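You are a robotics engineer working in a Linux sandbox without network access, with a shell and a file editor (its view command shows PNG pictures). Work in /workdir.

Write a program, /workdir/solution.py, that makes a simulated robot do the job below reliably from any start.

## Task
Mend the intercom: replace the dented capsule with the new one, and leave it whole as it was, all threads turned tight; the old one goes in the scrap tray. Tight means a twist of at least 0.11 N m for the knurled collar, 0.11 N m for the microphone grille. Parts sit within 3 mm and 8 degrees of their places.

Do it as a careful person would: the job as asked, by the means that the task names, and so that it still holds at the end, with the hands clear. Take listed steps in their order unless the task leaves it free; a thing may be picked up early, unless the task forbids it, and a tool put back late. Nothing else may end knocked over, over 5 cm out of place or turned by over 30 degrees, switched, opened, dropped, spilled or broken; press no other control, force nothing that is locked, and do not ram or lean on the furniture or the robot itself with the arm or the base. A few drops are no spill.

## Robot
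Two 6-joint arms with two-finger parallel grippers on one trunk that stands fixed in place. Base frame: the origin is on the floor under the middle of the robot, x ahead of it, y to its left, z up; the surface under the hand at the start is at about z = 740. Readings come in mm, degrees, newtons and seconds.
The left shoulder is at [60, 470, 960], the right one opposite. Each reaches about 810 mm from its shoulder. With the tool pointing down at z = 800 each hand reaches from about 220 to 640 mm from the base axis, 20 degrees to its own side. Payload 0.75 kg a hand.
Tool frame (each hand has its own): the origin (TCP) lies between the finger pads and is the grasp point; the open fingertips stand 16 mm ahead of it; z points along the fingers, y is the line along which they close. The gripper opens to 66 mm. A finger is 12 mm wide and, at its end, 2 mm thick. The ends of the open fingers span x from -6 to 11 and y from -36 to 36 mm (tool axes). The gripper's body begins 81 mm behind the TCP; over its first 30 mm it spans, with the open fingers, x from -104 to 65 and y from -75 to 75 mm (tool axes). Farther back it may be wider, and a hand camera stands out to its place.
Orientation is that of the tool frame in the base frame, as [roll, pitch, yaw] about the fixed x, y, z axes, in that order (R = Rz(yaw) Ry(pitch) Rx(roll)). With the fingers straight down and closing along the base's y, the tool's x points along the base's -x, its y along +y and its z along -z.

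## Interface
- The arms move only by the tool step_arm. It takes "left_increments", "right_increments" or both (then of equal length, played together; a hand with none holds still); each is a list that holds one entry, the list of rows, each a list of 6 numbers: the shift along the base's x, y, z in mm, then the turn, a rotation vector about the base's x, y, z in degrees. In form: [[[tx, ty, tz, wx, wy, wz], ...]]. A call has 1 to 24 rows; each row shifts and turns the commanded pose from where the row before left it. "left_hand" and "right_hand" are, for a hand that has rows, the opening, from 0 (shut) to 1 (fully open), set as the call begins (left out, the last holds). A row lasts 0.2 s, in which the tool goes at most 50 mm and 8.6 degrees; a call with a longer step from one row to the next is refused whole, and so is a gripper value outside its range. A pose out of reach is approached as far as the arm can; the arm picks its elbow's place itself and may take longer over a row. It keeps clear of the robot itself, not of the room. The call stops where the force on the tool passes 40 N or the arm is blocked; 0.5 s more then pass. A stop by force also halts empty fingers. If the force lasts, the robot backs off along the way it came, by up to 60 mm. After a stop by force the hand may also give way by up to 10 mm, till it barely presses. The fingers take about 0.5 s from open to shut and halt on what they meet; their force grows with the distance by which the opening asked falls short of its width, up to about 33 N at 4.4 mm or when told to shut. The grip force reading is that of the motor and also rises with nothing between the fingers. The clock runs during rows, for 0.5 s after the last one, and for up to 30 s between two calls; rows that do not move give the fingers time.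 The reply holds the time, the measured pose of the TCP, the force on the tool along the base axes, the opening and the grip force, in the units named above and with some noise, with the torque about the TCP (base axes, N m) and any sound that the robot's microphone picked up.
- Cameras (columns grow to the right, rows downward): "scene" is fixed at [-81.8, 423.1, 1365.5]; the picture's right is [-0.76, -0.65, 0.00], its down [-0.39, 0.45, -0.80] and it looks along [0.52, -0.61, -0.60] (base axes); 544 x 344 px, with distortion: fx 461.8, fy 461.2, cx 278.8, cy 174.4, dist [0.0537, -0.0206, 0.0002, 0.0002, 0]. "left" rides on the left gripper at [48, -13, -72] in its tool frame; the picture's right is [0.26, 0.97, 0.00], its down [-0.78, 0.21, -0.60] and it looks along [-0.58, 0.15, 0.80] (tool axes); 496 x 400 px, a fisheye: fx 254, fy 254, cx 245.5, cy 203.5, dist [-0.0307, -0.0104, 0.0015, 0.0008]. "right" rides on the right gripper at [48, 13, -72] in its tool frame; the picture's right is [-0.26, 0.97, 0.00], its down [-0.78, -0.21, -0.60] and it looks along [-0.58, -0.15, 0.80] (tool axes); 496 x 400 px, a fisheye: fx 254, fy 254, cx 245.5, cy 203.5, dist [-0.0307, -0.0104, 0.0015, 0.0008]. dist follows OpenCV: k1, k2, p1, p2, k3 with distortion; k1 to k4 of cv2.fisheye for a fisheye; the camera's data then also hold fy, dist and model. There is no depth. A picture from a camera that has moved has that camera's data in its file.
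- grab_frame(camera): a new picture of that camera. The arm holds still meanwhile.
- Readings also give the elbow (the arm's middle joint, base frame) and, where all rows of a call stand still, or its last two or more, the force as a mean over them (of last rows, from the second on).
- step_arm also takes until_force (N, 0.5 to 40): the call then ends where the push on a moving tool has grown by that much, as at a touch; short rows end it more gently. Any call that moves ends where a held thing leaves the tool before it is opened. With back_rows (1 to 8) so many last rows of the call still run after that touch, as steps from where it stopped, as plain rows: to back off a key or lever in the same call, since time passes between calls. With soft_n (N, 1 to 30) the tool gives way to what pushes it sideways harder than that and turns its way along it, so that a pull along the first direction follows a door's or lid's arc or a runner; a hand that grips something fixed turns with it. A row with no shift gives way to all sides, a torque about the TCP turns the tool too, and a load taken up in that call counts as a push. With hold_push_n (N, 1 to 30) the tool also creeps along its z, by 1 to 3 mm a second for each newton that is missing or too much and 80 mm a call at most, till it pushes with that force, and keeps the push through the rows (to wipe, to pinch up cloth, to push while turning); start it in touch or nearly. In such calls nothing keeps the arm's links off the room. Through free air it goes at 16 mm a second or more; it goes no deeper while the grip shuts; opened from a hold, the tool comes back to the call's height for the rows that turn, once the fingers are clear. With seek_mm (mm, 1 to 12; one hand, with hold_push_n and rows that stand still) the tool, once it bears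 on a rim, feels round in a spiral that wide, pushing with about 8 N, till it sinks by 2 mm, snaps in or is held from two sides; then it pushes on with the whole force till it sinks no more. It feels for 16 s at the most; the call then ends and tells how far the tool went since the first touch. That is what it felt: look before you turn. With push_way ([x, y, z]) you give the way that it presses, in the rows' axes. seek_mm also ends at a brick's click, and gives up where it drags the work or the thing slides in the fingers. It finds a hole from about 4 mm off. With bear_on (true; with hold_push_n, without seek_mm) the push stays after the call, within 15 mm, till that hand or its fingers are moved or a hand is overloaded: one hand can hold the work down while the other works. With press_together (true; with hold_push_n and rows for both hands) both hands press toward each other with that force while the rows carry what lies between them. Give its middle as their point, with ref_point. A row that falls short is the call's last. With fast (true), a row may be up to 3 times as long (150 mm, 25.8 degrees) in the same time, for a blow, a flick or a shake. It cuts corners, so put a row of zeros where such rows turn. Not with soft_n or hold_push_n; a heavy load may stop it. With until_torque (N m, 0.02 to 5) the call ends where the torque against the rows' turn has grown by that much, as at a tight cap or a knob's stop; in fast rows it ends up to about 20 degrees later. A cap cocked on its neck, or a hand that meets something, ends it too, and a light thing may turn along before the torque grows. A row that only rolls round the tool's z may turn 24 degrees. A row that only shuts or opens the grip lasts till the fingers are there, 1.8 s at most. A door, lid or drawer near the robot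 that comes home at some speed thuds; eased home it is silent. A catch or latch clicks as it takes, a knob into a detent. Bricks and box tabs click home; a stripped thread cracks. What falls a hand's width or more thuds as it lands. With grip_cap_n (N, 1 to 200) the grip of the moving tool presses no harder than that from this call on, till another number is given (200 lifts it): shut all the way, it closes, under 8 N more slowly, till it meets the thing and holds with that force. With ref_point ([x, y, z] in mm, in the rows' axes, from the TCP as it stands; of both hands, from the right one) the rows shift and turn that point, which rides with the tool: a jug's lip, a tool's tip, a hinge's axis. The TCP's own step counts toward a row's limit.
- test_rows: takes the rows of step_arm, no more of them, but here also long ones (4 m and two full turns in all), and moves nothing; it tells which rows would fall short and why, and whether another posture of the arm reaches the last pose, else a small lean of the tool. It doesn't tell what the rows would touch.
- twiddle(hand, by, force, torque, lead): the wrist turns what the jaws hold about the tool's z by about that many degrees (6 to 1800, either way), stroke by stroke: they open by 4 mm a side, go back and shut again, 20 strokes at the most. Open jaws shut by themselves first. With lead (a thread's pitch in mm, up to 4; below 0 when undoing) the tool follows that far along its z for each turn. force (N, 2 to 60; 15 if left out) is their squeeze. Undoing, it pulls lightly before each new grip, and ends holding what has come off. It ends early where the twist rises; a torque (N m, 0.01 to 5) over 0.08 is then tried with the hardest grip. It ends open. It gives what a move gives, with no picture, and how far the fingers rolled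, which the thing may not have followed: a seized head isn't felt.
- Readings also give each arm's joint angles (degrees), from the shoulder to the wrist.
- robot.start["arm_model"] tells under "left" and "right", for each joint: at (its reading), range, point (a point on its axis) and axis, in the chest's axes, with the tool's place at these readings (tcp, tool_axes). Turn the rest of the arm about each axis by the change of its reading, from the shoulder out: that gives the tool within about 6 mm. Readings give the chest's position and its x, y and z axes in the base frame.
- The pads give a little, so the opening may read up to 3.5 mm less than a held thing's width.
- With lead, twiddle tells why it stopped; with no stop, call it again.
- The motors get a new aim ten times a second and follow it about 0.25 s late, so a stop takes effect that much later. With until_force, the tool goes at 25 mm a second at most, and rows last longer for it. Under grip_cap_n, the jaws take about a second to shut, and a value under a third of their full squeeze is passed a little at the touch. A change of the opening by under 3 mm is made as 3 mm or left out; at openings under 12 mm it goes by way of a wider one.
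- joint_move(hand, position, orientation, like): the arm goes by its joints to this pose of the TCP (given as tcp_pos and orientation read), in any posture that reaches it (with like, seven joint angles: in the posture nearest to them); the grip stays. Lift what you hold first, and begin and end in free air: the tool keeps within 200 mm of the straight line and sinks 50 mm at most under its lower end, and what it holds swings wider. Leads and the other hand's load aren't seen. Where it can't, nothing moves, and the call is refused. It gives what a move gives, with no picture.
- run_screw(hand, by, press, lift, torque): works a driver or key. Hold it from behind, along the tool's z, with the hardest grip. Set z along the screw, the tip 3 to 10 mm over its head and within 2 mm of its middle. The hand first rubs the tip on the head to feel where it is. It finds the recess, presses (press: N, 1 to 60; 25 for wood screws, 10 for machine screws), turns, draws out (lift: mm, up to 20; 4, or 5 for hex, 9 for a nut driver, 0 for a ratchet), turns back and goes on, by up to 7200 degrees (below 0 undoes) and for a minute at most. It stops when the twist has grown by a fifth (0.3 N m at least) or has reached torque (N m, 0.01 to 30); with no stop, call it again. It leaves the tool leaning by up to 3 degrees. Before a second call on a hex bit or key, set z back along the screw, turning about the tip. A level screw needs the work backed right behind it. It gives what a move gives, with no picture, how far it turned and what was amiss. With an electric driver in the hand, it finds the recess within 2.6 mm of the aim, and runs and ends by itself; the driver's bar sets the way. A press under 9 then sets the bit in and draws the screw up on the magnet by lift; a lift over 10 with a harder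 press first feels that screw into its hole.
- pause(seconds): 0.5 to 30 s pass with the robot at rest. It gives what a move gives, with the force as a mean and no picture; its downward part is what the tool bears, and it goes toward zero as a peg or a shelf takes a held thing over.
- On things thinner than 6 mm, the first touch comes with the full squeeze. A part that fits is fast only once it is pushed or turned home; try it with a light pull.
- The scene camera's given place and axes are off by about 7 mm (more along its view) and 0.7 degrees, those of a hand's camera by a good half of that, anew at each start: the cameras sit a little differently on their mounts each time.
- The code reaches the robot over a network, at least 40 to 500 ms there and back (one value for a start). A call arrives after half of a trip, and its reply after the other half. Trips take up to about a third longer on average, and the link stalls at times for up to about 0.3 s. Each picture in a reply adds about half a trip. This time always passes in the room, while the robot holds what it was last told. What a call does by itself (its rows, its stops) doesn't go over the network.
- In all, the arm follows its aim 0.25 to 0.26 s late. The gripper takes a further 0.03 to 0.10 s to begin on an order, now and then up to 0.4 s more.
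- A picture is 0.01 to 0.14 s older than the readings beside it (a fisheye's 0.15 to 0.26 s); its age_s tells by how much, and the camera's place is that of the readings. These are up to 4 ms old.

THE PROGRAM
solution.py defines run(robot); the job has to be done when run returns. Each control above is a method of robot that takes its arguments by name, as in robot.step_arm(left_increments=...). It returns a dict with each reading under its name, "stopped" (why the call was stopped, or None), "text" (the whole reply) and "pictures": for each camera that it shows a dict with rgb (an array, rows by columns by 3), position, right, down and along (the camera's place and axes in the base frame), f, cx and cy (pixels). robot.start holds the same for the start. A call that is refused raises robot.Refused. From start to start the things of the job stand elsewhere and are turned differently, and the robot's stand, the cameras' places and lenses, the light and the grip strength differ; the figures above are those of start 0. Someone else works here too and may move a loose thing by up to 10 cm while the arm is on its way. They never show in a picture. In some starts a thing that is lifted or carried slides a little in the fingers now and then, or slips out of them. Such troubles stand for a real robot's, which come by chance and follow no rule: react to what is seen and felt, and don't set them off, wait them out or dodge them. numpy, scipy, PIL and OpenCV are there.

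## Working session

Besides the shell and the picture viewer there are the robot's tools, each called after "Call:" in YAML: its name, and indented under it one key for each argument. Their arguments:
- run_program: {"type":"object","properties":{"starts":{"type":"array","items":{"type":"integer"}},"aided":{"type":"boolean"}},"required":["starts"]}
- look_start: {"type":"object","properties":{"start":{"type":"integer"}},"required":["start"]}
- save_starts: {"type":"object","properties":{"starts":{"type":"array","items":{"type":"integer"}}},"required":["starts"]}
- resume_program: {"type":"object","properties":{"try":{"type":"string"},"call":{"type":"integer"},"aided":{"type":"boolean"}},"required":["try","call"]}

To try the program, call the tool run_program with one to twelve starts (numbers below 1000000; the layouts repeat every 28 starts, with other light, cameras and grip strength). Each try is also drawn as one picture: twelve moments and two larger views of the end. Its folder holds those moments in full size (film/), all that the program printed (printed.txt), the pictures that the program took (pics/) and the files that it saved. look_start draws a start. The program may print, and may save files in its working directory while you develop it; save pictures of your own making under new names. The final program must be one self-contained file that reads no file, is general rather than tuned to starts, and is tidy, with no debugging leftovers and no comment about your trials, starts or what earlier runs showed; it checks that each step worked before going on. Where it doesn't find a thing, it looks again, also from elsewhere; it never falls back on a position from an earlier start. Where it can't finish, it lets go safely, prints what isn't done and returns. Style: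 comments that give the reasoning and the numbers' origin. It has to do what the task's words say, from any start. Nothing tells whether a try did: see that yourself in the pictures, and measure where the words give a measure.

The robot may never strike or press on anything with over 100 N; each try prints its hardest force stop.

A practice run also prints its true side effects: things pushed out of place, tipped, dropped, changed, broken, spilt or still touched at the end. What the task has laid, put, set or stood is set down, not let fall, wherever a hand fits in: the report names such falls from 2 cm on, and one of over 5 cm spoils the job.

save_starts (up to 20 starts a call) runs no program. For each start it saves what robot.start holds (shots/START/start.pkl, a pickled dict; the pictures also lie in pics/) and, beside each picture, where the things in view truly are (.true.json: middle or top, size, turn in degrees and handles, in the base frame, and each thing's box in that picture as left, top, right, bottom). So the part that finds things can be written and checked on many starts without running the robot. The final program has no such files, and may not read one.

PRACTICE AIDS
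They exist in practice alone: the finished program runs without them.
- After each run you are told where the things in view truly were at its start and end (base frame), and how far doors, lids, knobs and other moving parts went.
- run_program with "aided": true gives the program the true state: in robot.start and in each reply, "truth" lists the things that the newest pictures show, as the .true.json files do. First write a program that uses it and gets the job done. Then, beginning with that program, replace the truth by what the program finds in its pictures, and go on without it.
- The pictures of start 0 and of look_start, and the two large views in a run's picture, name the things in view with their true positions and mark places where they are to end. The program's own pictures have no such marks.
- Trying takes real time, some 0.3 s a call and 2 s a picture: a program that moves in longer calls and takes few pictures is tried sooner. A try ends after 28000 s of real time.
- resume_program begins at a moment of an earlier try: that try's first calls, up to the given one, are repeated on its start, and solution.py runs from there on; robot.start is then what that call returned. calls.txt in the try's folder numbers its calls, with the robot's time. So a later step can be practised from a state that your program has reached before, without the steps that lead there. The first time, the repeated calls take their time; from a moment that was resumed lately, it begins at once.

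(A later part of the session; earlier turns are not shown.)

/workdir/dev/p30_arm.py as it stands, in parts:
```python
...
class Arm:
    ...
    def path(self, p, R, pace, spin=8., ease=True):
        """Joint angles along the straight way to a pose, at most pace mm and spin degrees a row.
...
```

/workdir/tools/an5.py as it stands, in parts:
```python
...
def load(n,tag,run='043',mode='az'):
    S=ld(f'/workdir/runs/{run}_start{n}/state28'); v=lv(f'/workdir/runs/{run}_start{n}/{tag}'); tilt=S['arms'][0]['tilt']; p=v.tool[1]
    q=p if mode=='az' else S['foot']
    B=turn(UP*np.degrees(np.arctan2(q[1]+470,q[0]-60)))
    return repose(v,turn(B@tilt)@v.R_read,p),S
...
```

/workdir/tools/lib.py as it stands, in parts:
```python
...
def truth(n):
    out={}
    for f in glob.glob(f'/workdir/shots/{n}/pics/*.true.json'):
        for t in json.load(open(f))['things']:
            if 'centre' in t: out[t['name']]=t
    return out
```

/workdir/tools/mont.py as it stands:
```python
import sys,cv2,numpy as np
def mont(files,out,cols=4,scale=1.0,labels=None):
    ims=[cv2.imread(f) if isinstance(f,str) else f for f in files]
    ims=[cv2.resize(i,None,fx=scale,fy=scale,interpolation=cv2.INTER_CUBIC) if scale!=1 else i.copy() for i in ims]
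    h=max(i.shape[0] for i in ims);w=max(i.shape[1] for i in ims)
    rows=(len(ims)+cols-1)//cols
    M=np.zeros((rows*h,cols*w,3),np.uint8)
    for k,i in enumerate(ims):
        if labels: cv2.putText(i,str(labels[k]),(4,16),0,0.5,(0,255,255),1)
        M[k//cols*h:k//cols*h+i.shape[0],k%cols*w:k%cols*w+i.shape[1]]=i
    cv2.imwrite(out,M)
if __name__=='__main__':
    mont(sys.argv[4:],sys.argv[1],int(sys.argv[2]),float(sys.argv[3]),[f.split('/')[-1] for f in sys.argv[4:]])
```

```bash
cd /workdir && cat dev/p20_shape.py dev/p25_parts.py
```

```text
# ---------------------------------------------------------------- round things

class Shape:
    """A turned body. The profile (radius, height in mm) runs from the foot outward and up.

    marks are further circles that show as a line: creases and changes of colour.
    """

    def __init__(self, profile, marks=(), plain=()):
        self.profile = np.array(profile, float)
        self.marks = np.array(marks, float).reshape(-1, 2)
        self.plain = set(plain)     # corners and faces whose outline is not used
        self.radius, self.height = self.profile.max(0)
        self.foot = self.profile[:, 1].min()
        # The section, drawn at 4 px a mm and pared a little, tells what lies inside the body.
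        section = np.zeros((int(4 * (self.height - self.foot)) + 5, int(4 * self.radius) + 5), np.uint8)
        cv2.fillPoly(section, [np.round(4 * (self.profile - [0, self.foot]) + [0, 2]).astype(np.int32)], 1)
        self.section = cv2.erode(section, np.ones((3, 3), np.uint8)) > 0

    def holds(self, points):
        h, w = self.section.shape
        u = np.round(4 * np.hypot(points[..., 0], points[..., 1])).astype(int)
        v = np.round(4 * (points[..., 2] - self.foot) + 2).astype(int)
        return self.section[np.clip(v, 0, h - 1), np.minimum(u, w - 1)]

    def outline(self, eye, spacing):
        """Points and tangents of the lines seen from the eye (own axes), spacing px apart.

        Also gives each point's line: 2 i for corner i, 2 i + 1 for face i, below 0 for marks.
        """
        off, bearing = np.hypot(eye[0], eye[1]) + 1e-9, np.arctan2(eye[1], eye[0])
        run = np.diff(self.profile, axis=0)
        out = unit(run[:, ::-1] * [1, -1])
        found = []

        def step(r, z):
            return spacing * max(np.hypot(off, eye[2] - z), r) / 254

        def circle(r, z):
            a = np.linspace(0, 2 * np.pi, max(int(2 * np.pi * r / step(r, z)), 12), endpoint=False)
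            c, s = np.cos(a + bearing), np.sin(a + bearing)
            return np.cos(a), np.c_[r * c, r * s, np.full(len(a), z)], np.c_[-s, c, 0 * a]

        for i, (r, z) in enumerate(self.profile[:-1]):
            before = i - 1 if i or np.allclose(self.profile[0], self.profile[-1]) else None
            convex = before is not None and run[before, 0] * run[i, 1] - run[before, 1] * run[i, 0] > 0
            if r > 0 and convex and 2 * i not in self.plain:
                cos, points, tangents = circle(r, z)
                faces = [n[0] * (off * cos - r) + n[1] * (eye[2] - z) > 0 for n in (out[before], out[i])]
                rim = faces[0] != faces[1]
                found.append((points[rim], tangents[rim], 2 * i))
            cos = (r - out[i, 1] * (eye[2] - z) / out[i, 0]) / off if out[i, 0] > 0.05 else 2
            if abs(cos) < 1 and 2 * i + 1 not in self.plain:
                count = int(norm(run[i]) * 0.6 / step(r, z)) + 1
                rz = self.profile[i] + run[i] * (np.arange(count)[:, None] + 0.5) / count
                for a in (bearing + np.arccos(cos), bearing - np.arccos(cos)):
                    lift = np.array([[np.cos(a), np.sin(a), 0], [0, 0, 1]])
                    found.append((rz @ lift, np.tile(unit(run[i]) @ lift, (count, 1)), 2 * i + 1))
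        for i, (r, z) in enumerate(self.marks):
            found.append(circle(r, z)[1:] + (-1 - i,))
        return (np.concatenate([f[0] for f in found]), np.concatenate([f[1] for f in found]),
                np.concatenate([np.full(len(f[0]), f[2]) for f in found]))


class Body:
    """Shapes stacked on one axis, as (shape, height), with the place of the foot and the axis."""

    def __init__(self, stack, foot, axis=UP):
        self.stack = [(stack, 0.)] if isinstance(stack, Shape) else list(stack)
        self.foot, self.axis = np.array(foot, float), unit(axis)

    def at(self, height):
        return self.foot + self.axis * height

    def moved(self, R, t):
        return Body(self.stack, R @ self.foot + t, R @ self.axis)

    def axes(self):
        return np.array(across(self.axis) + (self.axis,))

    def hides(self, points, eye):
        """Which of the points have this body between them and the eye."""
        axes = self.axes()
        points, eye = (points - self.foot) @ axes.T, (eye - self.foot) @ axes.T
        reach = np.r_[np.arange(0.8, 12, 0.8), np.arange(12, 150, 2.5)]
        way = points[:, None] + unit(eye - points)[:, None] * reach[None, :, None]
        return np.any([shape.holds(way - UP * z).any(1) for shape, z in self.stack], 0)

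    def outline(self, view, others=(), spacing=2.5):
        """The visible lines: points, pixels, normals in the picture, and (shape, line) numbers."""
        axes = self.axes()
        eye = axes @ (view.t - self.foot)
        found = [shape.outline(eye - UP * z, spacing) for shape, z in self.stack]
        points = np.concatenate([f[0] + UP * z for f, (_, z) in zip(found, self.stack)]) @ axes + self.foot
        tangents = np.concatenate([f[1] for f in found]) @ axes
        lines = np.concatenate([np.c_[np.full(len(f[2]), i), f[2]] for i, f in enumerate(found)])
        pixels = view.project(points)
        seen = view.shows(pixels)
        for body in (self,) + tuple(others):
            seen[seen] = ~body.hides(points[seen], view.t)
        points, pixels = points[seen], pixels[seen]
        normals = unit(view.project(points + 0.1 * tangents[seen]) - pixels)[:, ::-1] * [1, -1]
        return points, pixels, normals, lines[seen]


def fit(views, body, shift=10., tilt=3., reaches=(5, 3, 2, 1.5), others=()):
    """Moves the body till its outline lies on the edges in the pictures.

    shift (mm; one number or one for each axis) and tilt (degrees; one number, or one for turns about
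    each axis) tell how far it may be from where it is given. The answer carries `support`, the share
    of its outline that met an edge, and `seen`, how many points that outline has.
    """
    views = views if isinstance(views, (list, tuple)) else [views]
    middle = 0.5 * max(shape.height + z for shape, z in body.stack)
    prior = 1 / np.r_[shift * np.ones(3), tilt * np.ones(3)] ** 2
    total, now = np.zeros(6), body
    for reach in reaches:
        centre, rows, gaps, weights = now.at(middle), [], [], []
        for view in views:
            points, pixels, normals, _ = now.outline(view, others)
            if len(points) < 8:
                continue
            gap, contrast = view.edges(pixels, normals, reach)
            moves = list(np.eye(3)) + [np.cross(a, points - centre) * np.pi / 180 for a in np.eye(3)]
            rows.append(np.stack([((view.project(points + 0.05 * m) - pixels) * normals).sum(1) / 0.05
                                  for m in moves], 1))
            gaps.append(gap)
            weights.append(np.clip((contrast - 0.025) / 0.15, 0, 1))
        if not rows:
            now = Body(body.stack, body.foot, body.axis)
            now.support, now.seen = 0., 0
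            return now
        A, gap, weight = np.concatenate(rows), np.concatenate(gaps), np.concatenate(weights)
        change = np.zeros(6)
        for scale in np.geomspace(0.6 * reach, 0.25 * reach, 6):
            # Neighbouring points share their errors, so each counts as good to about 1 px only.
            w = weight / (1 + ((gap - A @ change) / scale) ** 2) ** 2
            change = np.linalg.solve(A.T @ (A * w[:, None]) + np.diag(prior), A.T @ (w * gap) - prior * total)
        total += change
        axis = turn(change[3:]) @ now.axis
        now = Body(body.stack, centre + change[:3] - axis * middle, axis)
    now.support = float(np.mean((np.abs(gap - A @ change) < 0.7) & (weight > 0.1)))
    now.seen = len(gap)
    return now


def slide(view, body, moves, others=(), keep=3):
    """Tries the body's outline at each (shift, turn about its foot); gives the best few, apart."""
    points, _, normals, _ = body.outline(view, others, 4)
    if len(points) < 8:
        return [body]
    shifted = points + moves[:, None, :3] + np.cross(np.radians(moves[:, None, 3:]), points - body.foot)
    pixels = view.project(shifted)
    score = view.response(pixels, normals).mean(1)
    best = []
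    for _ in range(keep):
        i = score.argmax()
        best.append(Body(body.stack, body.foot + moves[i, :3], turn(moves[i, 3:]) @ body.axis))
        score[np.linalg.norm(pixels[:, ::8] - pixels[i, ::8], axis=2).mean(1) < 3] = -1
    return best


def lattice(*spans):
    """All sums of multiples of some moves; each span is (move of 6 numbers, steps to either side)."""
    counts = np.stack(np.meshgrid(*[np.arange(-n, n + 1) for _, n in spans]), -1).reshape(-1, len(spans))
    return counts @ np.array([move for move, _ in spans], float)


def search(view, body, radius, shift=10., tilt=3., others=(), depth=0.):
    """Like fit, for a body that may be up to radius mm away across the line of sight."""
    sight = body.at(0.5 * max(shape.height + z for shape, z in body.stack)) - view.t
    pace = 1.3 * norm(sight) / view.f[0]
    spans = [(np.r_[pace * a, 0, 0, 0], int(np.ceil(radius / pace))) for a in across(unit(sight))]
    if depth:
        spans.append((np.r_[0.03 * sight, 0, 0, 0], int(np.ceil(depth / (0.03 * norm(sight))))))
    tries = [fit(view, b, shift, tilt, (3, 2, 1.5), others) for b in slide(view, body, lattice(*spans), others)]
    return max(tries, key=lambda b: b.support)


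# ---------------------------------------------------------------- the parts

# Profiles measured in hand-camera pictures from many sides (radius, height in mm).
STAND = Shape([(0, 0), (55.7, 0.6), (56, 9.1), (24.7, 15.7), (18.8, 21.7), (24.6, 54.3), (24.6, 62), (0, 62)],
              [(23.9, 19.6), (56, 9.1)], plain=range(7, 13))
BOSS = Shape([(0, 0), (20.5, 0), (21.1, 4.6), (19, 6), (0, 6)], plain=(2, 5, 6))
SOCKET = Shape([(0, 0), (14, 0), (13.7, 7.1), (8.2, 7.1), (8.2, 1), (0, 1)], [(8.2, 7.15)], plain=(2, 6))
OLD = Shape([(0, 0), (7.7, 0), (7.7, 7), (13.1, 7), (13, 8.1), (10.2, 8.6), (9.8, 30.2), (0, 30.2)], [(9.2, 30.3)])
NEW = Shape([(0, 0), (7.9, 0), (7.9, 7), (13.1, 7), (12.8, 8), (10.2, 8.6), (10.2, 28.9), (7.5, 31), (0, 31)],
            [(7.2, 31), (10.3, 19.4), (10.2, 23.9)])
RING = Shape([(10.4, 0), (13.5, 0), (13.4, 5.5), (10.4, 5.7), (10.4, 0)])
COLLAR = Shape([(14, 0), (17.9, 0), (17.8, 18.3), (10.4, 19.4), (10.4, 16), (14, 16), (14, 0)], plain=(0, 10))
FILTER = Shape([(0, 0), (17.2, 0), (16.9, 16.2), (14, 21.1), (0, 21.6)])
GRILLE = Shape([(0, 0), (25.1, 0), (25.1, 47.3), (22.5, 54.5), (0, 57)], [(22.3, 54.7), (25.1, 0)], plain=(2, 7))
BARE = [(STAND, 0), (BOSS, 62), (SOCKET, 68)]
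SEAT = {OLD: 69, NEW: 69, RING: 78, COLLAR: 68, FILTER: 88, GRILLE: 62}     # mm over the stand's foot
```

```bash
cd /workdir && cat dev/p30_arm.py dev/xlib.py
```

```text
# ---------------------------------------------------------------- the arms

JOINTS = [0, 1, 3, 4, 5, 6]     # the third of the seven readings is no joint
ROLL = 165.                     # the last joint's range, less a margin of 10 degrees
OPEN = 66.                      # mm between the open pads
# N m for each degree that a joint trails its aim, found by pressing on the table.
STIFF = np.array([0.75, 4.6, 4.0, 0.18, 0.65, 0.18])


class Trouble(Exception):
    """A step did not work; the text tells what is amiss."""


class Arm:
    """One arm. Poses are (position, axes) as read, with the axes corrected by `lean`.

    Each joint trails its aim by a sag, plus or minus a slack that depends on the way it last
    went. Both are measured here and added to the aim, so that short moves run straight.
    """

    def __init__(self, robot, hand):
        self.robot, self.hand, self.model = robot, hand, robot.start['arm_model'][hand]
        self.mount, self.tilt = Mount(hand), np.zeros(3)
        self.shoulder = np.array(self.model['point'][1]) + robot.start['chest position']
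        self.slack = np.array([0.1, 0.6, 0.35, 0.1, 0.2, 0.15])     # degrees, till measure_slack has run
        self.sag, self.way = np.zeros(6), np.zeros(6)
        self.read(robot.start)
        self.aim = None

    def read(self, reply):
        self.reply = reply
        value = {key[len(self.hand) + 1:]: reply[key] for key in reply if key.startswith(self.hand + '_')}
        self.p = np.array(value['tcp_pos'], float)
        self.R_read = Rotation.from_euler('xyz', value['orientation'], degrees=True).as_matrix()
        self.q = self.joints_for(self.p, self.R_read, np.array(value['joint angles'], float)[JOINTS])
        self.width = float(value['gripper_width'])
        self.force = np.array(value.get('mean force', value['ft_force']), float)
        self.torque = np.array(value['torque'], float)

    def bearing(self, p):
        """The turn about the vertical that takes the base's x to the way from the shoulder to p."""
        return turn(UP * np.degrees(np.arctan2(p[1] - self.shoulder[1], p[0] - self.shoulder[0])))

    def lean(self, p):
        """How the tool truly leans from its reading. That stems from the joints, so it swings with the arm."""
        return turn(self.bearing(p) @ self.tilt)

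    @property
    def R(self):
        return self.lean(self.p) @ self.R_read

    def chain(self, q):
        """The tool's position and axes at these joint angles, and the joints' points and axes."""
        R, t = np.eye(3), np.array(self.robot.start['chest position'], float)
        points, axes = [], []
        for j, reading in zip(JOINTS, q):
            point, axis = np.array(self.model['point'][j]), unit(self.model['axis'][j])
            points.append(R @ point + t)
            axes.append(R @ axis)
            step = turn(axis * (reading - self.model['at'][j]))
            R, t = R @ step, t + R @ (point - step @ point)
        tool = Rotation.from_matrix(np.transpose(self.model['tool_axes'])).as_matrix()
        return R @ self.model['tcp'] + t, R @ tool, np.array(points), np.array(axes)

    def joints_for(self, p, R, q):
        """The joint angles nearest to q that give this pose as read (Newton's method)."""
        for _ in range(25):
            at, axes_now, points, axes = self.chain(q)
            miss = np.r_[p - at, turn_of(R @ axes_now.T)]
            if np.abs(miss).max() < 1e-3:
                break
            jacobian = np.c_[np.radians(np.cross(axes, at - points)), axes].T
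            step = np.linalg.solve(jacobian.T @ jacobian + 1e-4 * np.eye(6), jacobian.T @ miss)
            q = q + step * min(1, 25 / np.abs(step).max())
        return q

    def sync(self):
        """A joint move sets the commanded pose outright, so that it is known from then on."""
        p, R = self.chain(self.q + self.sag)[:2]
        orientation = Rotation.from_matrix(R).as_euler('xyz', degrees=True)
        self.read(self.robot.joint_move(hand=self.hand, position=p.tolist(), orientation=orientation.tolist(),
                                        like=np.insert(self.q, 2, 0).tolist()))
        self.aim = p, R

    def send(self, aims, **options):
        """Leads the commanded pose through these poses, a row for each; tells if it was stopped."""
        rows, (p, R) = [], self.aim
        for next_p, next_R in aims:
            row = np.r_[next_p - p, turn_of(next_R @ R.T)]
            limit = 23 if norm(row[:3]) < 0.5 and norm(np.cross(row[3:], R[:, 2])) < 0.05 else 8.4
            parts = int(max(norm(row[:3]) / 48, norm(row[3:]) / limit)) + 1
            rows += [row / parts] * parts
            p, R = next_p, next_R
        for first in range(0, len(rows), 24):
            some = rows[first:first + 24]
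            self.read(self.robot.step_arm(**{self.hand + '_increments': [np.array(some).tolist()]}, **options))
            for row in some:
                self.aim = self.aim[0] + row[:3], turn(row[3:]) @ self.aim[1]
            if 'now the measured one' in self.reply['text']:
                self.aim = self.p.copy(), self.R_read
            if 'out of reach' in self.reply['text']:
                self.sync()
                return True
            if self.reply['stopped']:
                return True
        return False

    def path(self, p, R, pace, spin=8., ease=True):
        """Joint angles along the straight way to a pose, at most pace mm and spin degrees a row.

        The last joint turns on its own, the way round that keeps it in its range.
        """
        goal = self.lean(p).T @ R
        shift, tip = p - self.p, turn_of(swing(self.R_read[:, 2], goal[:, 2]))

        def along(shares):
            path = [self.q]
            for s in shares:
                path.append(self.joints_for(self.p + s * shift, turn(s * tip) @ self.R_read, path[-1]))

        end = along([0.25, 0.5, 0.75, 1])[-1, 5] + turn_of(self.R_read.T @ turn(-tip) @ goal)[2]
        end = np.clip((end + 180) % 360 - 180, -ROLL - 5, ROLL + 5)
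        count = max(norm(shift) / pace, (norm(tip) + abs(end - self.q[5])) / spin, 0.1)
        count = int(np.ceil(count * (1.3 if ease else 1)))
        shares = np.arange(1, count + 1) / count
        if ease:
            # Slowing down at the end lets the joints catch up, so that the miss shows the sag.
            shares = shares + 0.9 * shares ** 2 * (1 - shares)
        path = along(shares)
        path[1:, 5] = self.q[5] + shares * (end - self.q[5])
        return path

    def follow(self, path, learn=1., relax=True, **options):
        """Runs the joints along a path; a row of its own first takes up the slack.

        learn is the share of the miss that is put down to sag. relax ends with the aim in the
        middle of the slack, since a joint that is left at its edge creeps on.
        """
        aims, turned = [], path[0]
        for q in path[1:]:
            # A joint that sticks cannot make a step much under 0.1 degrees.
            back = (np.abs(q - turned) > 0.06) & (np.sign(q - turned) != self.way)
            self.way = np.where(back, np.sign(q - turned), self.way)
            if back.any() and not aims:
                aims.append(turned + self.sag + self.slack * self.way)
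            turned = np.where(np.sign(q - turned) == self.way, q, turned)
            aims.append(turned + self.sag + self.slack * self.way)
        driven = self.way != 0
        if relax:
            aims += [aims[-1], turned + self.sag]
            self.way = np.zeros(6)
        stopped = self.send([self.chain(q)[:2] for q in aims], **options)
        if not stopped:
            self.sag = self.sag + learn * driven * (turned - self.q)
        return stopped

    def go(self, p, R=None, pace=35., spin=7.5, **options):
        return self.follow(self.path(np.asarray(p, float), self.R if R is None else R, pace, spin), **options)

    def settle(self, p, R, pace=5., within=0.6):
        """Goes to a pose in free air. The joints stick and slip by about 0.5 mm, so it may take tries."""
        for attempt in range(10):
            self.go(p, R, pace, learn=0.5)
            miss = self.p - p
            if max(norm(miss[:2]), 0.5 * abs(miss[2]), angle(self.R[:, 2], R[:, 2])) < within * (1 + 0.08 * attempt):
                break
        return attempt

    def measure_slack(self):
        """Swings all joints by 2.5 degrees to and fro, well beyond their slack."""
        start, misses = self.q, []
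        signs = np.array([1, -1, -1, 1, 1, 1])
        for way in (signs, -signs) * 3:
            goal = start + 1.25 * way
            self.follow(np.linspace(self.q, goal, 7), learn=0.)
            misses.append(goal - self.q)
        to, fro = np.mean(misses[0::2], 0), np.mean(misses[1::2], 0)
        self.slack = np.clip(self.slack + signs * (to - fro) / 2, 0.02, 2)
        self.sag = self.sag + (to + fro) / 2

    def touch(self, shift, force=4., pace=1.):
        """Moves by the shift or till it meets something, and tells if it did."""
        path = self.path(self.p + shift, self.R, pace, ease=False)
        # The first step stands alone, as the change of the joints' friction would pass for a touch.
        self.follow(path[:2], learn=0., relax=False)
        first = self.aim[0]
        if not self.follow(path[1:], learn=0., relax=False, until_force=force):
            return False
        # The stop leaves the aim on its line, as far as the tool got.
        self.aim = first + unit(shift) * ((self.p - first) @ unit(shift)), self.aim[1]
        return True

    def load(self, force):
        """How far the joints' aims must lead to push with this force (N, base axes) and no other."""
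        at, _, points, axes = self.chain(self.q)
        lead = np.cross(axes, at - points) @ force / 1000 / STIFF
        return lead + self.slack * np.clip(lead / 0.1, -1, 1)

    def roll(self, degrees, rise=0., pace=20., **options):
        """Turns the last joint alone, about the commanded z, while the aim rises by so many mm."""
        p, R = self.aim
        count = int(np.ceil(abs(degrees) / pace)) or 1
        stopped = self.send([(p + UP * rise * s, R @ turn(UP * degrees * s))
                             for s in np.arange(1, count + 1) / count], **options)
        return stopped

    def grip(self, width, force=200.):
        """Opens to this width, or shuts (0) with at most this force."""
        self.send([self.aim], **{self.hand + '_hand': min(width / OPEN, 1.)}, grip_cap_n=force)

    def look(self):
        """A picture from the hand, placed by the reading that comes with it."""
        picture = self.robot.grab_frame(camera=self.hand)['pictures'][self.hand]
        given = View(picture)
        R = given.R @ self.mount.nominal.T
        p = given.t - R @ (MOUNT_AT * [1, self.mount.side, 1])
        view = self.mount.view(picture, self.width, self.lean(p) @ R, p)
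        view.tool = self.lean(p) @ R, p
        return view


import pickle
np.set_printoptions(precision=2,suppress=True,linewidth=200)
class Spy:
    def __init__(s,r): s.r=r; s.start=r.start; s.Refused=r.Refused; s.truth=r.start.get('truth'); s.n=0
    def __getattr__(s,k):
        f=getattr(s.r,k)
        def g(**a):
            o=f(**a); s.n+=1
            if k=='grab_frame': s.truth=o.get('truth',s.truth)
            else:
                ex=[l for l in o.get('text','').split('\n') if not l.startswith(('left_','right_','chest','time','stops so far')) and 'joints allow' not in l]
                if ex: print('   >>',s.n,k,' | '.join(ex))
            return o
        return g
def tr(robot,*names):
    for t in robot.truth or []:
        if 'centre' in t and t['name'] not in('intercom leaflet','scrap tray','t-shirt','capsule board') and (not names or any(n in t['name'] for n in names)): print('      T',t['name'],t['centre'],t.get('size'),'yaw',t.get('yaw'),'tilt',t.get('tilt'),t.get('foot_top_z'))
def snap(a,tag):
    v=a.look(); v.slopes=None; v.truth=a.robot.truth; v.width=a.width; v.q=a.q; v.R_read=a.lean(v.tool[1]).T@v.tool[0]; v.mount=a.mount.R,a.mount.t; v.tilt=a.tilt
    d=dict(v.__dict__); d['rgb']=d['rgb'].astype('uint8'); del d['smooth']; pickle.dump(d,open(tag+'.view','wb')); return v
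def keep(a,L,**k):
    pickle.dump(dict(arms=[{n:getattr(x,n) for n in('tilt','slack','sag','way','aim','model')}|dict(mR=x.mount.R,mt=x.mount.t) for x in(a,L)],**k),open(f'state{a.robot.n}.pkl','wb')); print('state kept at',a.robot.n)
def back(robot,f):
    d=pickle.load(open(f,'rb')); robot.start['arm_model']={'right':d['arms'][0]['model'],'left':d['arms'][1]['model']}; out=[]
    robot.n=int(f.split('state')[-1][:-4])
    for h,s in zip(('right','left'),d['arms']):
        x=Arm(robot,h); x.mount.R=s.pop('mR'); x.mount.t=s.pop('mt'); x.__dict__.update(s); out.append(x)
    return out[0],out[1],d
def st(a,tag): print(tag,'p',a.p,'tilt',turn_of(swing(-UP,a.R[:,2]))[:2],'j6',round(a.q[5],1),'w',a.width,'F',a.force,'T',a.torque,'t',a.reply['time'])
def upright(a): return swing(a.R[:,2],-UP)@a.R
def orbit(a,c,tag,dist=70,angs=(0,25,45,60),rolls=(0,)):
    az=np.degrees(np.arctan2(c[1]+470,c[0]-60)); k=0
    for rl in rolls:
        for ang in (angs if k==0 else angs[::-1]):
            R=turn([0,0,az-35])@turn([0,-ang,0])@DOWN@turn([0,0,rl])
            a.go(c-dist*R[:,2]-5*R[:,0],R); a.send([a.aim]*2); snap(a,f'{tag}{k}'); k+=1
    a.go(c+UP*max(dist,70),turn([0,0,az])@DOWN)

def lag(a): return a.joints_for(*a.aim,a.q)-a.q
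def tau(a):
    at,_,P,A=a.chain(a.q); return np.cross(A,at-P)@a.force/1000+A@a.torque
def rock(a,axis,deg,pivot,pace=1,**o):
    p,R=a.aim; n=int(abs(deg)/pace)+1
    return a.send([(pivot+turn(axis*deg*s)@(p-pivot),turn(axis*deg*s)@R) for s in np.arange(1,n+1)/n],**o)
def kz(a):
    at,_,P,A=a.chain(a.q); J=np.cross(A,at-P)/1000
    return np.linalg.inv(np.radians(J.T@(J/STIFF[:,None])))[2,2]/1000
def lower(a,p,R,force=7,step=1.5,verbose=True):
    k=kz(a); z=a.p[2]; base=None
    while z>p[2]:
        z=max(z-step,p[2])
        q=a.joints_for(np.r_[p[:2],z],a.lean(p).T@R,a.q)
        a.follow(np.linspace(a.q if base is None else base,q,3),learn=0,relax=False); base=q
        lead=a.p[2]-z
        if verbose: print('   low z',round(z,1),'miss',a.p-np.r_[p[:2],z],'F',a.force,'N',round(lead*k,1),'lag',lag(a)-a.sag)
        if lead*k>force: break
    return a.p[2]-p[2]
def inhand(a,v,shape,guess,tilt=.3):
    R,p=v.tool; b=Body(shape,p+R@guess,-R[:,2]); b=search(v,b,3,shift=2,tilt=tilt); b=fit(v,b,shift=2,tilt=tilt)
    h=b.moved(R.T,-R.T@p); print('  inhand',h.foot,h.axis*57.3,round(b.support,2),b.seen); return h
def seemic(a,tag,foot,stack,held=None,rad=3):
    v=snap(a,tag); oth=[held.moved(*v.tool)] if held else []
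    b=search(v,Body(stack,foot),rad,others=oth); b=fit(v,b,others=oth); print('  mic',b.at(76),b.axis*57.3,round(b.support,2),b.seen); return v,b

def pick(a,shape,c,h,x,w,force,tag,j6=None):
    c=np.array(c,float); a.go(np.r_[a.p[:2],880]); a.go(np.r_[c[:2],880],upright(a))
    if j6 is not None: a.roll(j6-a.q[5])
    a.grip(w); R=upright(a); a.go(c+UP*(h+45),R)
    v=snap(a,tag+'0'); b=search(v,Body(shape,c),8,depth=4,tilt=.5); print(b.foot,b.support)
    a.settle(b.at(h+12)-x*R[:,0],R); v=snap(a,tag+'1'); b=fit(v,b,tilt=.5); print(b.foot,b.support)
    a.settle(b.at(h)-x*R[:,0],R); v=snap(a,tag+'2'); b=fit(v,b,tilt=.5); print(b.foot,b.support)
    a.grip(0,min(force,6)); a.grip(0,force); st(a,'shut'); a.go(a.p+UP*40); v=snap(a,tag+'3'); return inhand(a,v,shape,np.array([x,0,h]))
def hover(a,held,foot,stack,top,tag,j6=None):
    a.go(np.r_[a.p[:2],foot[2]+top+held.foot[2]+25]); a.go(np.r_[foot[:2],a.p[2]],upright(a))
    if j6 is not None: a.roll(j6-a.q[5])
    R=upright(a)
    for h in (top+12,top+3):
        print('tries',a.settle(foot+UP*h-R@held.foot,R)); v,b=seemic(a,f'{tag}{h}',foot,stack,held); foot=b.at(top)-UP*top
    a.settle(foot+UP*(top+3)-R@held.foot,R,within=.4); st(a,'hover'); return foot,R
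def press(a,f,n=5):
    q0=a.q.copy(); return a.send([a.chain(q0+a.sag+a.load(-UP*f))[:2]]*n)
def park(a,held,spot,tag,z=739.):
    a.go(np.r_[a.p[:2],max(a.p[2],890)]); R=upright(a); a.go(np.r_[spot,890],R); R=upright(a); goal=np.r_[spot,z]-R@held.foot
    a.settle(goal+UP*6,R,within=1); print(lower(a,goal-UP*4,R,force=2.5)); st(a,'down'); snap(a,tag)
```

```bash
cd /workdir && for f in x10 x11 x12 x13 x14; do echo "## $f"; cat dev/$f.py; done; echo; cat tools/an5.py; echo ---; cat tools/lib.py; echo ---; cat tools/t10.py; cat tools/pr.sh; cat tools/mk.py
```

```text
## x10
def run(robot):
    robot=Spy(robot); a,L,d=back(robot,'/workdir/runs/020_start0/state236.pkl'); foot=d['foot']
    R=upright(a); a.settle(foot+UP*101.5-4*R[:,0],R)
    a.grip(0); st(a,'shut'); snap(a,'l0'); tr(robot,'inter','dent')
    X=a.R[:,0].copy(); piv=a.aim[0]-UP*26; now=0
    for k,deg in enumerate([3,-3,3,-3,3,-3,3,-3,4,-4,4,-4,5,-5,6,-6]):
        rock(a,X,deg-now,piv,2); now=deg; st(a,f'rock{k} {deg}'); pop='pop' in a.reply['text']
        if pop: break
    rock(a,X,-now,piv); st(a,'up'); snap(a,'l1'); tr(robot,'inter','dent')
    a.go(a.p+UP*5,pace=2,relax=False,learn=0); st(a,'up'); snap(a,'l1'); tr(robot,'inter','dent')
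    a.go(a.p+UP*25,pace=4); st(a,'up'); v=snap(a,'l2'); tr(robot,'inter','dent','ring'); print('sag',a.sag)
    held=inhand(a,v,[(OLD,0),(RING,9)],np.array([4,0,32.]))
    park(a,held,[430,-60],'l4'); tr(robot,'dent','ring')
    a.grip(45); a.go(a.p+UP*30); snap(a,'l5'); tr(robot,'dent','ring')
    held=pick(a,NEW,[438,-286,747],26,3,45,200,'n')
    foot,R=hover(a,held,foot,BARE,76,'h'); print(lower(a,foot+UP*66-R@held.foot,R,force=3))
    for f in (10,14,18,22,26):
        press(a,f); st(a,f'press{f}')
        if 'snap' in a.reply['text']: break
    press(a,0); a.grip(45); a.go(a.p+UP*40); snap(a,'p'); tr(robot,'inter','new'); keep(a,L,foot=foot)
## x11
def run(robot):
    robot=Spy(robot); a,L,d=back(robot,'/workdir/runs/036_start0/state319.pkl'); foot=d['foot']
    c=np.array([430,-57,739.]); stack=[(OLD,0),(RING,9)]; x=4; h=26.5
    a.go(np.r_[a.p[:2],880]); a.go(np.r_[c[:2],880],upright(a)); a.grip(42); R=upright(a); a.go(c+UP*(h+45),R)
    v=snap(a,'r0'); b=search(v,Body(stack,c),8,depth=4,tilt=.5); print(b.foot,b.support)
    a.settle(b.at(h+12)-x*R[:,0],R); v=snap(a,'r1'); b=fit(v,b,tilt=.5); print(b.foot,b.support)
    a.settle(b.at(h)-x*R[:,0],R); v=snap(a,'r2'); b=fit(v,b,tilt=.5); print(b.foot,b.support)
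    a.grip(0,3); st(a,'shut'); snap(a,'r3'); tr(robot,'ring','dent')
    a.go(a.p+UP*30,pace=3); v=snap(a,'r4'); st(a,'up'); tr(robot,'ring','dent'); a.go(a.p+UP*30); v=snap(a,'r5'); held=inhand(a,v,RING,np.array([x,0,17.5]),2)
    foot,R=hover(a,held,foot,BARE+[(NEW,69)],100,'b'); v=snap(a,'c0'); tr(robot,'ring','inter')
    print(lower(a,foot+UP*76-R@held.foot,R,step=2.,force=2.5)); v=snap(a,f'c1'); tr(robot,'ring')
    a.grip(40); snap(a,'c2'); tr(robot,'ring'); a.go(a.p+UP*40); snap(a,'c3'); tr(robot,'ring','inter'); keep(a,L,foot=foot)
    held=pick(a,COLLAR,[365,-150,739],20,2,50,200,'k',j6=-150)
    foot,R=hover(a,held,foot,BARE+[(NEW,69),(RING,78)],100,'h',j6=-160); print(lower(a,foot+UP*66-R@held.foot,R,step=3,force=3))
    snap(a,'k5'); tr(robot,'coll','inter'); keep(a,L,foot=foot,held=held.foot)
## x12
def run(robot):
    robot=Spy(robot); a,L,d=back(robot,'/workdir/runs/039_start0/state450.pkl'); foot=d['foot']
    def yaw():
        a.look(); t={t['name']:t.get('yaw') for t in robot.truth}; return t.get('knurled collar'),t.get('intercom microphone')
    def pr(k):
        T=[];l=[]
        for i in range(6):
            a.read(robot.pause(seconds=.5)); T.append(a.torque[2]); l.append(lag(a)[5])
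        print(k,'j6',round(a.q[5],1),'F',a.force,'Tz',np.array(T),round(np.mean(T),3),'lag6',round(np.mean(l),2),yaw())
    pr(0); print(a.reply['text'][-700:])
    for k in range(8): a.roll(3); pr(k)
    for k in range(22): a.roll(-2); pr(k)
    a.grip(45); a.roll(10); pr('free+'); a.roll(10); pr('free+'); a.roll(-10); pr('free-');a.roll(-10); pr('free-')
## x13
def run(robot):
    robot=Spy(robot); a,L,d=back(robot,'/workdir/runs/039_start0/state450.pkl'); foot=d['foot']+[-7,-1,0]
    a.grip(50); a.sync(); a.go(a.p+UP*50)
    c=np.array([237,-111.8,738.7]); h=22; x=3
    a.go(np.r_[c[:2],880],upright(a)); R=upright(a); a.settle(c+UP*(h+12)-x*R[:,0],R); v=snap(a,'f1'); b=fit(v,Body(FILTER,c),tilt=.3)
    a.settle(b.at(h)-x*R[:,0],R); v=snap(a,'f2'); held=inhand(a,v,FILTER,np.array([x,0,h])); held.foot[1]=0; keep(a,L,foot=foot,held=held.foot)
    a.grip(0,1); st(a,'shut'); a.send([a.aim]*5); st(a,'shut'); a.go(a.p+UP*40); st(a,'up'); snap(a,'f3'); tr(robot,'filter')
    stack=BARE[:2]+[(NEW,69),(COLLAR,68)]
    foot,R=hover(a,held,foot,stack,100,'h'); tr(robot,'filter','inter'); print(lower(a,foot+UP*85-R@held.foot,R,step=2,force=2.5)); st(a,'down')
    snap(a,'f5'); tr(robot,'filter','inter'); a.grip(40); snap(a,'f6');tr(robot,'filter'); a.go(a.p+UP*40); snap(a,'f7'); tr(robot,'filter','inter'); keep(a,L,foot=foot)
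## x14
def near(a,p,far=585):
    w=p+UP*200-a.shoulder; r=norm(w[:2]); m=np.sqrt(far**2-w[2]**2)
    return p-np.r_[w[:2],0]*max(0,1-m/r)
def run(robot):
    robot=Spy(robot)
    L=Arm(robot,'left'); a=Arm(robot,'right')
    print('mount',a.mount.calibrate([(robot.start['pictures']['right'],66.)]))
    T={t['name']:t for t in robot.start['truth'] if 'centre' in t}
    L.sync(); L.go([260,420,1070],DOWN)
    a.sync()
    for k,p in enumerate(([370,-400,1010],[370,-170,1010],[310,10,1010])):
        a.go(p,DOWN); a.send([a.aim]); snap(a,f's{k}'); T.update({t['name']:t for t in robot.truth if 'centre' in t})
    m=np.array(T['intercom microphone']['centre'],float); m[2]=740
    R=a.bearing(m)@DOWN
    a.go(near(a,m+UP*200+20*R[:,0],560),R); a.measure_slack(); print('slack',a.slack,'sag',a.sag)
    mic=Body([(STAND,0),(GRILLE,62)],m)
    for h,rad,back_ in ((200,30,20),(160,8,10),(150,3,0)):
        a.go(near(a,mic.at(h)+back_*R[:,0]),R); a.send([a.aim]); v=snap(a,f'a{h}')
        mic=search(v,mic,rad,depth=rad/2); mic=fit(v,mic); print(mic.foot-m,mic.axis*57.3,round(mic.support,2))
        E=swing(mic.axis,UP); a.tilt=a.bearing(a.p).T@turn_of(E@a.lean(a.p)); mic=Body(mic.stack,v.tool[1]+E@(mic.foot-v.tool[1]))
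    print('tilt',a.tilt,'mic',mic.foot-m); keep(a,L,foot=mic.foot,T=T)
    for tag,name,h in (('b','capsule board',150),('c','new capsule',110)):
        c=np.array(T[name]['centre'],float); c[2]=740
        a.go(np.r_[a.p[:2],900]); a.go(c+UP*160-[25,0,0],DOWN); a.go(c+UP*h-[25,0,0],DOWN); a.send([a.aim]); snap(a,tag)

from lib import *
def repose(v,R,p):
    v.R,v.t=R@v.mount[0],R@v.mount[1]+p; v.tool=R,p; return v
def load(n,tag,run='043',mode='az'):
    S=ld(f'/workdir/runs/{run}_start{n}/state28'); v=lv(f'/workdir/runs/{run}_start{n}/{tag}'); tilt=S['arms'][0]['tilt']; p=v.tool[1]
    q=p if mode=='az' else S['foot']
    B=turn(UP*np.degrees(np.arctan2(q[1]+470,q[0]-60)))
    return repose(v,turn(B@tilt)@v.R_read,p),S
STARTS=(1,4,5,6,9,12,13,15,17,19,23,26)
if __name__=='__main__':
  for n in STARTS:
    out=''
    for mode in('az','fix'):
        for tag in('s0','s1','s2'):
            v,S=load(n,tag,mode=mode); b=search(v,Body([(STAND,0),(GRILLE,62)],S['foot']),15,tilt=1); b=fit(v,b,tilt=1)
            out+=f' {np.round(b.foot-S["foot"]).astype(int)}'.ljust(15)
        out+='|'
    print(n,np.round(S['arms'][0]['tilt'][:2],1),out)
---
import sys,pickle,glob,json,os; sys.path.insert(0,'/workdir/tools')
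from mont import mont
import numpy as np
def source(upto='p99'):
    s=''.join(open(f).read() for f in sorted(glob.glob('/workdir/dev/p[0-9][0-9]_*.py')) if os.path.basename(f)<upto+'z')
    if '@@FINGERS@@' in s: s=s.replace('@@FINGERS@@',str(np.round(pickle.load(open('/workdir/tools/fing.pkl','rb'))[0],2).tolist()))
    return s
exec(compile(source(),'solution','exec'))
np.set_printoptions(precision=2,suppress=True,linewidth=160)
def rpy(o): return Rotation.from_euler('xyz',o,degrees=True).as_matrix()
def ld(f): return pickle.load(open(f if f.endswith('.pkl') else f+'.pkl','rb'))
def mount_of(start,h):
    m=Mount(h); d=ld(f'/workdir/shots/{start}/start'); m.q=m.calibrate([(d['pictures'][h],66.)]); return m
def view_of(f,m,h='right'):
    d=ld(f); return m.view(d['pictures'][h],d[h+'_gripper_width'],rpy(d[h+'_orientation']),np.array(d[h+'_tcp_pos'])),d
def overlay(view,bodies,s=3,half=70,centre=None,gamma=.7,others=(),dots=True):
    bodies=bodies if isinstance(bodies,(list,tuple)) else [bodies]
    im=(255*(view.rgb[:,:,::-1]/255.)**gamma).astype('uint8'); im[view.hidden]=im[view.hidden]*.6+np.array([60,0,0])
    U=[b.outline(view,[o for o in list(bodies)+list(others) if o is not b],4)[1] for b in bodies]
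    A=np.concatenate(U) if U else np.zeros((0,2))
    c=np.round(centre if centre is not None else (A.min(0)+A.max(0))/2 if len(A) else (248,200)).astype(int)
    im=cv2.copyMakeBorder(im,300,300,300,300,0)[c[1]-half+300:c[1]+half+300,c[0]-half+300:c[0]+half+300]
    im=cv2.resize(im,None,fx=s,fy=s,interpolation=cv2.INTER_CUBIC)
    if dots:
      for u,col in zip(U,[(0,255,0),(255,0,255),(255,255,0)]*3):
        for p in u: cv2.circle(im,tuple(np.round(((p-c+half+.5)*s-.5)*8).astype(int)),5,col,-1,cv2.LINE_AA,3)
    return im
def lv(f):
    d=pickle.load(open(f if f.endswith('.view') else f+'.view','rb')); v=View.__new__(View); v.__dict__.update(d)
    v.rgb=v.rgb.astype(np.float32); v.smooth=cv2.GaussianBlur(v.rgb,(0,0),0.6); v.maps={}
    if 'grey' not in d:
        n=int(f.split('_start')[1].split('/')[0])
        if n not in GREY: GREY[n]=mount_of(n,'right').grey
        v.grey=GREY[n]
    log=np.log(v.smooth+6); v.tint=(np.dstack([log[...,0]-log[...,1],log[...,2]-log[...,1],log.mean(2)])-v.grey).astype(np.float32)
    return v
GREY={}
class FakeRobot:
    def __init__(s,n): s.start=ld(f'/workdir/shots/{n}/start')
def truth(n):
    out={}
    for f in glob.glob(f'/workdir/shots/{n}/pics/*.true.json'):
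        for t in json.load(open(f))['things']:
            if 'centre' in t: out[t['name']]=t
    return out
---
from lib import *
import sys
run=glob.glob('/workdir/runs/'+sys.argv[1]+'*')[0]; tags=sys.argv[2].split(','); half,s,cols=[int(x) for x in sys.argv[3:6]]; dz=float(sys.argv[6]) if len(sys.argv)>6 else 12
ims=[]
if os.path.exists("/workdir/pics/m1.png"): os.remove("/workdir/pics/m1.png")
for t in tags:
    v=lv(f'{run}/{t}'); v.hidden[:]=False; ims.append(overlay(v,[],s,half,centre=v.project(v.tool[1]+v.tool[0][:,2]*dz),gamma=.6))
if os.path.exists('/workdir/pics/m1.png'): os.remove('/workdir/pics/m1.png')
mont(ims,'/workdir/pics/m1.png',cols,labels=tags)
cut -c1-${2:-190} /workdir/runs/$1*/printed.txt | sed 's/intercom microphone/mic/; s/\[112.0, 112.0, 76.0\]//; s/\[26.0, 26.0, 31.0\]//; s/\.0\([],]\)/\1/g'
import sys,glob
s=''.join(open(f).read() for f in sorted(glob.glob('/workdir/dev/p[0-9][0-9]_*.py')))
for f in sys.argv[1:]: s+='\n'+open('/workdir/dev/'+f+'.py').read()
compile(s,'s','exec'); open('/workdir/solution.py','w').write(s)
```

View /workdir/start0/pics/000_scene.png

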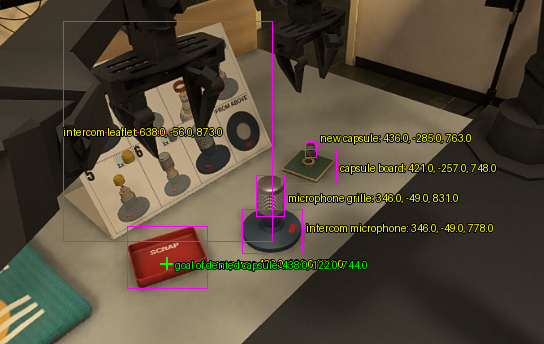

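```bash
cd /workdir/tools && cat mont.py | head -30; cat > /tmp/v.py <<'E'
import sys; sys.path.insert(0,'/workdir/tools')
from an5 import *
ims=[]
for n in (4,5,12,23):
    for t in ('s0','s1','s2'):
        v,S=load(n,t); ims.append((255*(v.rgb[:,:,::-1]/255.)**.7).astype('uint8'))
mont(ims,'/workdir/pics/m1.png',3)
E
python3 /tmp/v.py; python3 - <<'E'
import sys; sys.path.insert(0,'/workdir/tools')
from lib import *
for n in range(28):
    T=truth(n)
    print(n,' '.join(f"{k.split()[-1][:5]}:{int(t['centre'][0])},{int(t['centre'][1])}" +(f"/{t.get('yaw'):.0f}" if k in('capsule board','scrap tray','intercom leaflet') and t.get('yaw') is not None else '') for k,t in sorted(T.items()) if k!='microphone grille'))
E
```

```text
import sys,cv2,numpy as np
def mont(files,out,cols=4,scale=1.0,labels=None):
    ims=[cv2.imread(f) if isinstance(f,str) else f for f in files]
    ims=[cv2.resize(i,None,fx=scale,fy=scale,interpolation=cv2.INTER_CUBIC) if scale!=1 else i.copy() for i in ims]
    h=max(i.shape[0] for i in ims);w=max(i.shape[1] for i in ims)
    rows=(len(ims)+cols-1)//cols
    M=np.zeros((rows*h,cols*w,3),np.uint8)
    for k,i in enumerate(ims):
        if labels: cv2.putText(i,str(labels[k]),(4,16),0,0.5,(0,255,255),1)
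        M[k//cols*h:k//cols*h+i.shape[0],k%cols*w:k%cols*w+i.shape[1]]=i
    cv2.imwrite(out,M)
if __name__=='__main__':
    mont(sys.argv[4:],sys.argv[1],int(sys.argv[2]),float(sys.argv[3]),[f.split('/')[-1] for f in sys.argv[4:]])
0 board:421,-257/-81 leafl:638,-56/-92 micro:346,-49 capsu:436,-285 tray:438,122/-115
1 board:411,-267/-102 leafl:675,-35/-103 micro:366,-116 capsu:405,-291 tray:431,114/-68
2 board:415,-342/-81 leafl:623,-176/-79 micro:323,-152 capsu:387,-310 tray:368,76/-74 t-shi:548,305
3 board:406,-295/-64 leafl:621,-153/-86 micro:353,-125 capsu:449,-303 tray:433,108/-87
4 board:402,-359/-99 leafl:621,-125/-85 micro:388,-207 capsu:372,-431 tray:414,4/-117
5 board:458,-310/-95 leafl:647,-157/-91 micro:362,-67 capsu:533,-323 tray:428,132/-100
6 board:397,-263/-79 leafl:614,-12/-99 micro:334,-69 capsu:375,-189 tray:371,122/-83 t-shi:548,405
7 board:426,-342/-87 leafl:613,-152/-95 micro:272,-240 capsu:396,-342 tray:376,-3/-93
8 board:418,-299/-87 leafl:626,-51/-101 micro:270,-243 capsu:391,-269 tray:380,96/-109
9 board:460,-360/-90 leafl:661,-214/-95 micro:382,-130 capsu:387,-344 tray:462,66/-89 t-shi:598,305
10 board:447,-300/-70 leafl:661,-96/-81 micro:431,-144 capsu:450,-328 tray:430,51/-76
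11 board:413,-268/-92 leafl:627,-123/-89 micro:276,-140 capsu:381,-263 tray:396,146/-69
12 board:269,-284/-128 leafl:624,-246/-139 micro:340,-56 capsu:334,-243 tray:559,3/-162
13 board:444,-246/-89 leafl:677,-54/-96 micro:337,-92 capsu:520,-207 tray:468,167/-62
14 board:409,-314/-81 leafl:616,-67/-99 micro:368,-101 capsu:444,-293 tray:417,85/-95 t-shi:548,355
15 board:458,-250/-83 leafl:662,-98/-95 micro:345,-91 capsu:384,-234 tray:448,155/-119
16 board:455,-299/-77 leafl:677,-128/-100 micro:319,-102 capsu:493,-324 tray:459,61/-94
17 board:464,-304/-104 leafl:672,-69/-100 micro:433,-110 capsu:504,-258 tray:437,67/-99
18 board:447,-351/-89 leafl:667,-185/-89 micro:352,-200 capsu:415,-330 tray:434,82/-94
19 board:435,-344/-123 leafl:661,-201/-99 micro:325,-155 capsu:483,-286 tray:443,75/-72
20 board:425,-363/-86 leafl:608,-214/-91 micro:347,-182 capsu:351,-396 tray:415,56/-76
21 board:416,-302/-96 leafl:628,-75/-87 micro:389,-153 capsu:440,-327 tray:373,129/-92
22 board:430,-262/-90 leafl:622,-18/-84 micro:282,-38 capsu:357,-207 tray:401,181/-111
23 board:419,-265/-78 leafl:663,-25/-92 micro:460,-42 capsu:435,-236 tray:472,158/-107
24 board:394,-363/-85 leafl:601,-175/-87 micro:325,-116 capsu:397,-287 tray:389,59/-108 t-shi:548,305
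25 board:431,-406/-99 leafl:619,-180/-84 micro:382,-225 capsu:362,-384 tray:365,-41/-86 t-shi:548,255
26 board:425,-202/-88 leafl:611,-88/-96 micro:347,4 capsu:392,-171 tray:375,229/-105
27 board:424,-362/-111 leafl:629,-87/-84 micro:360,-211 capsu:395,-360 tray:380,17/-103
```

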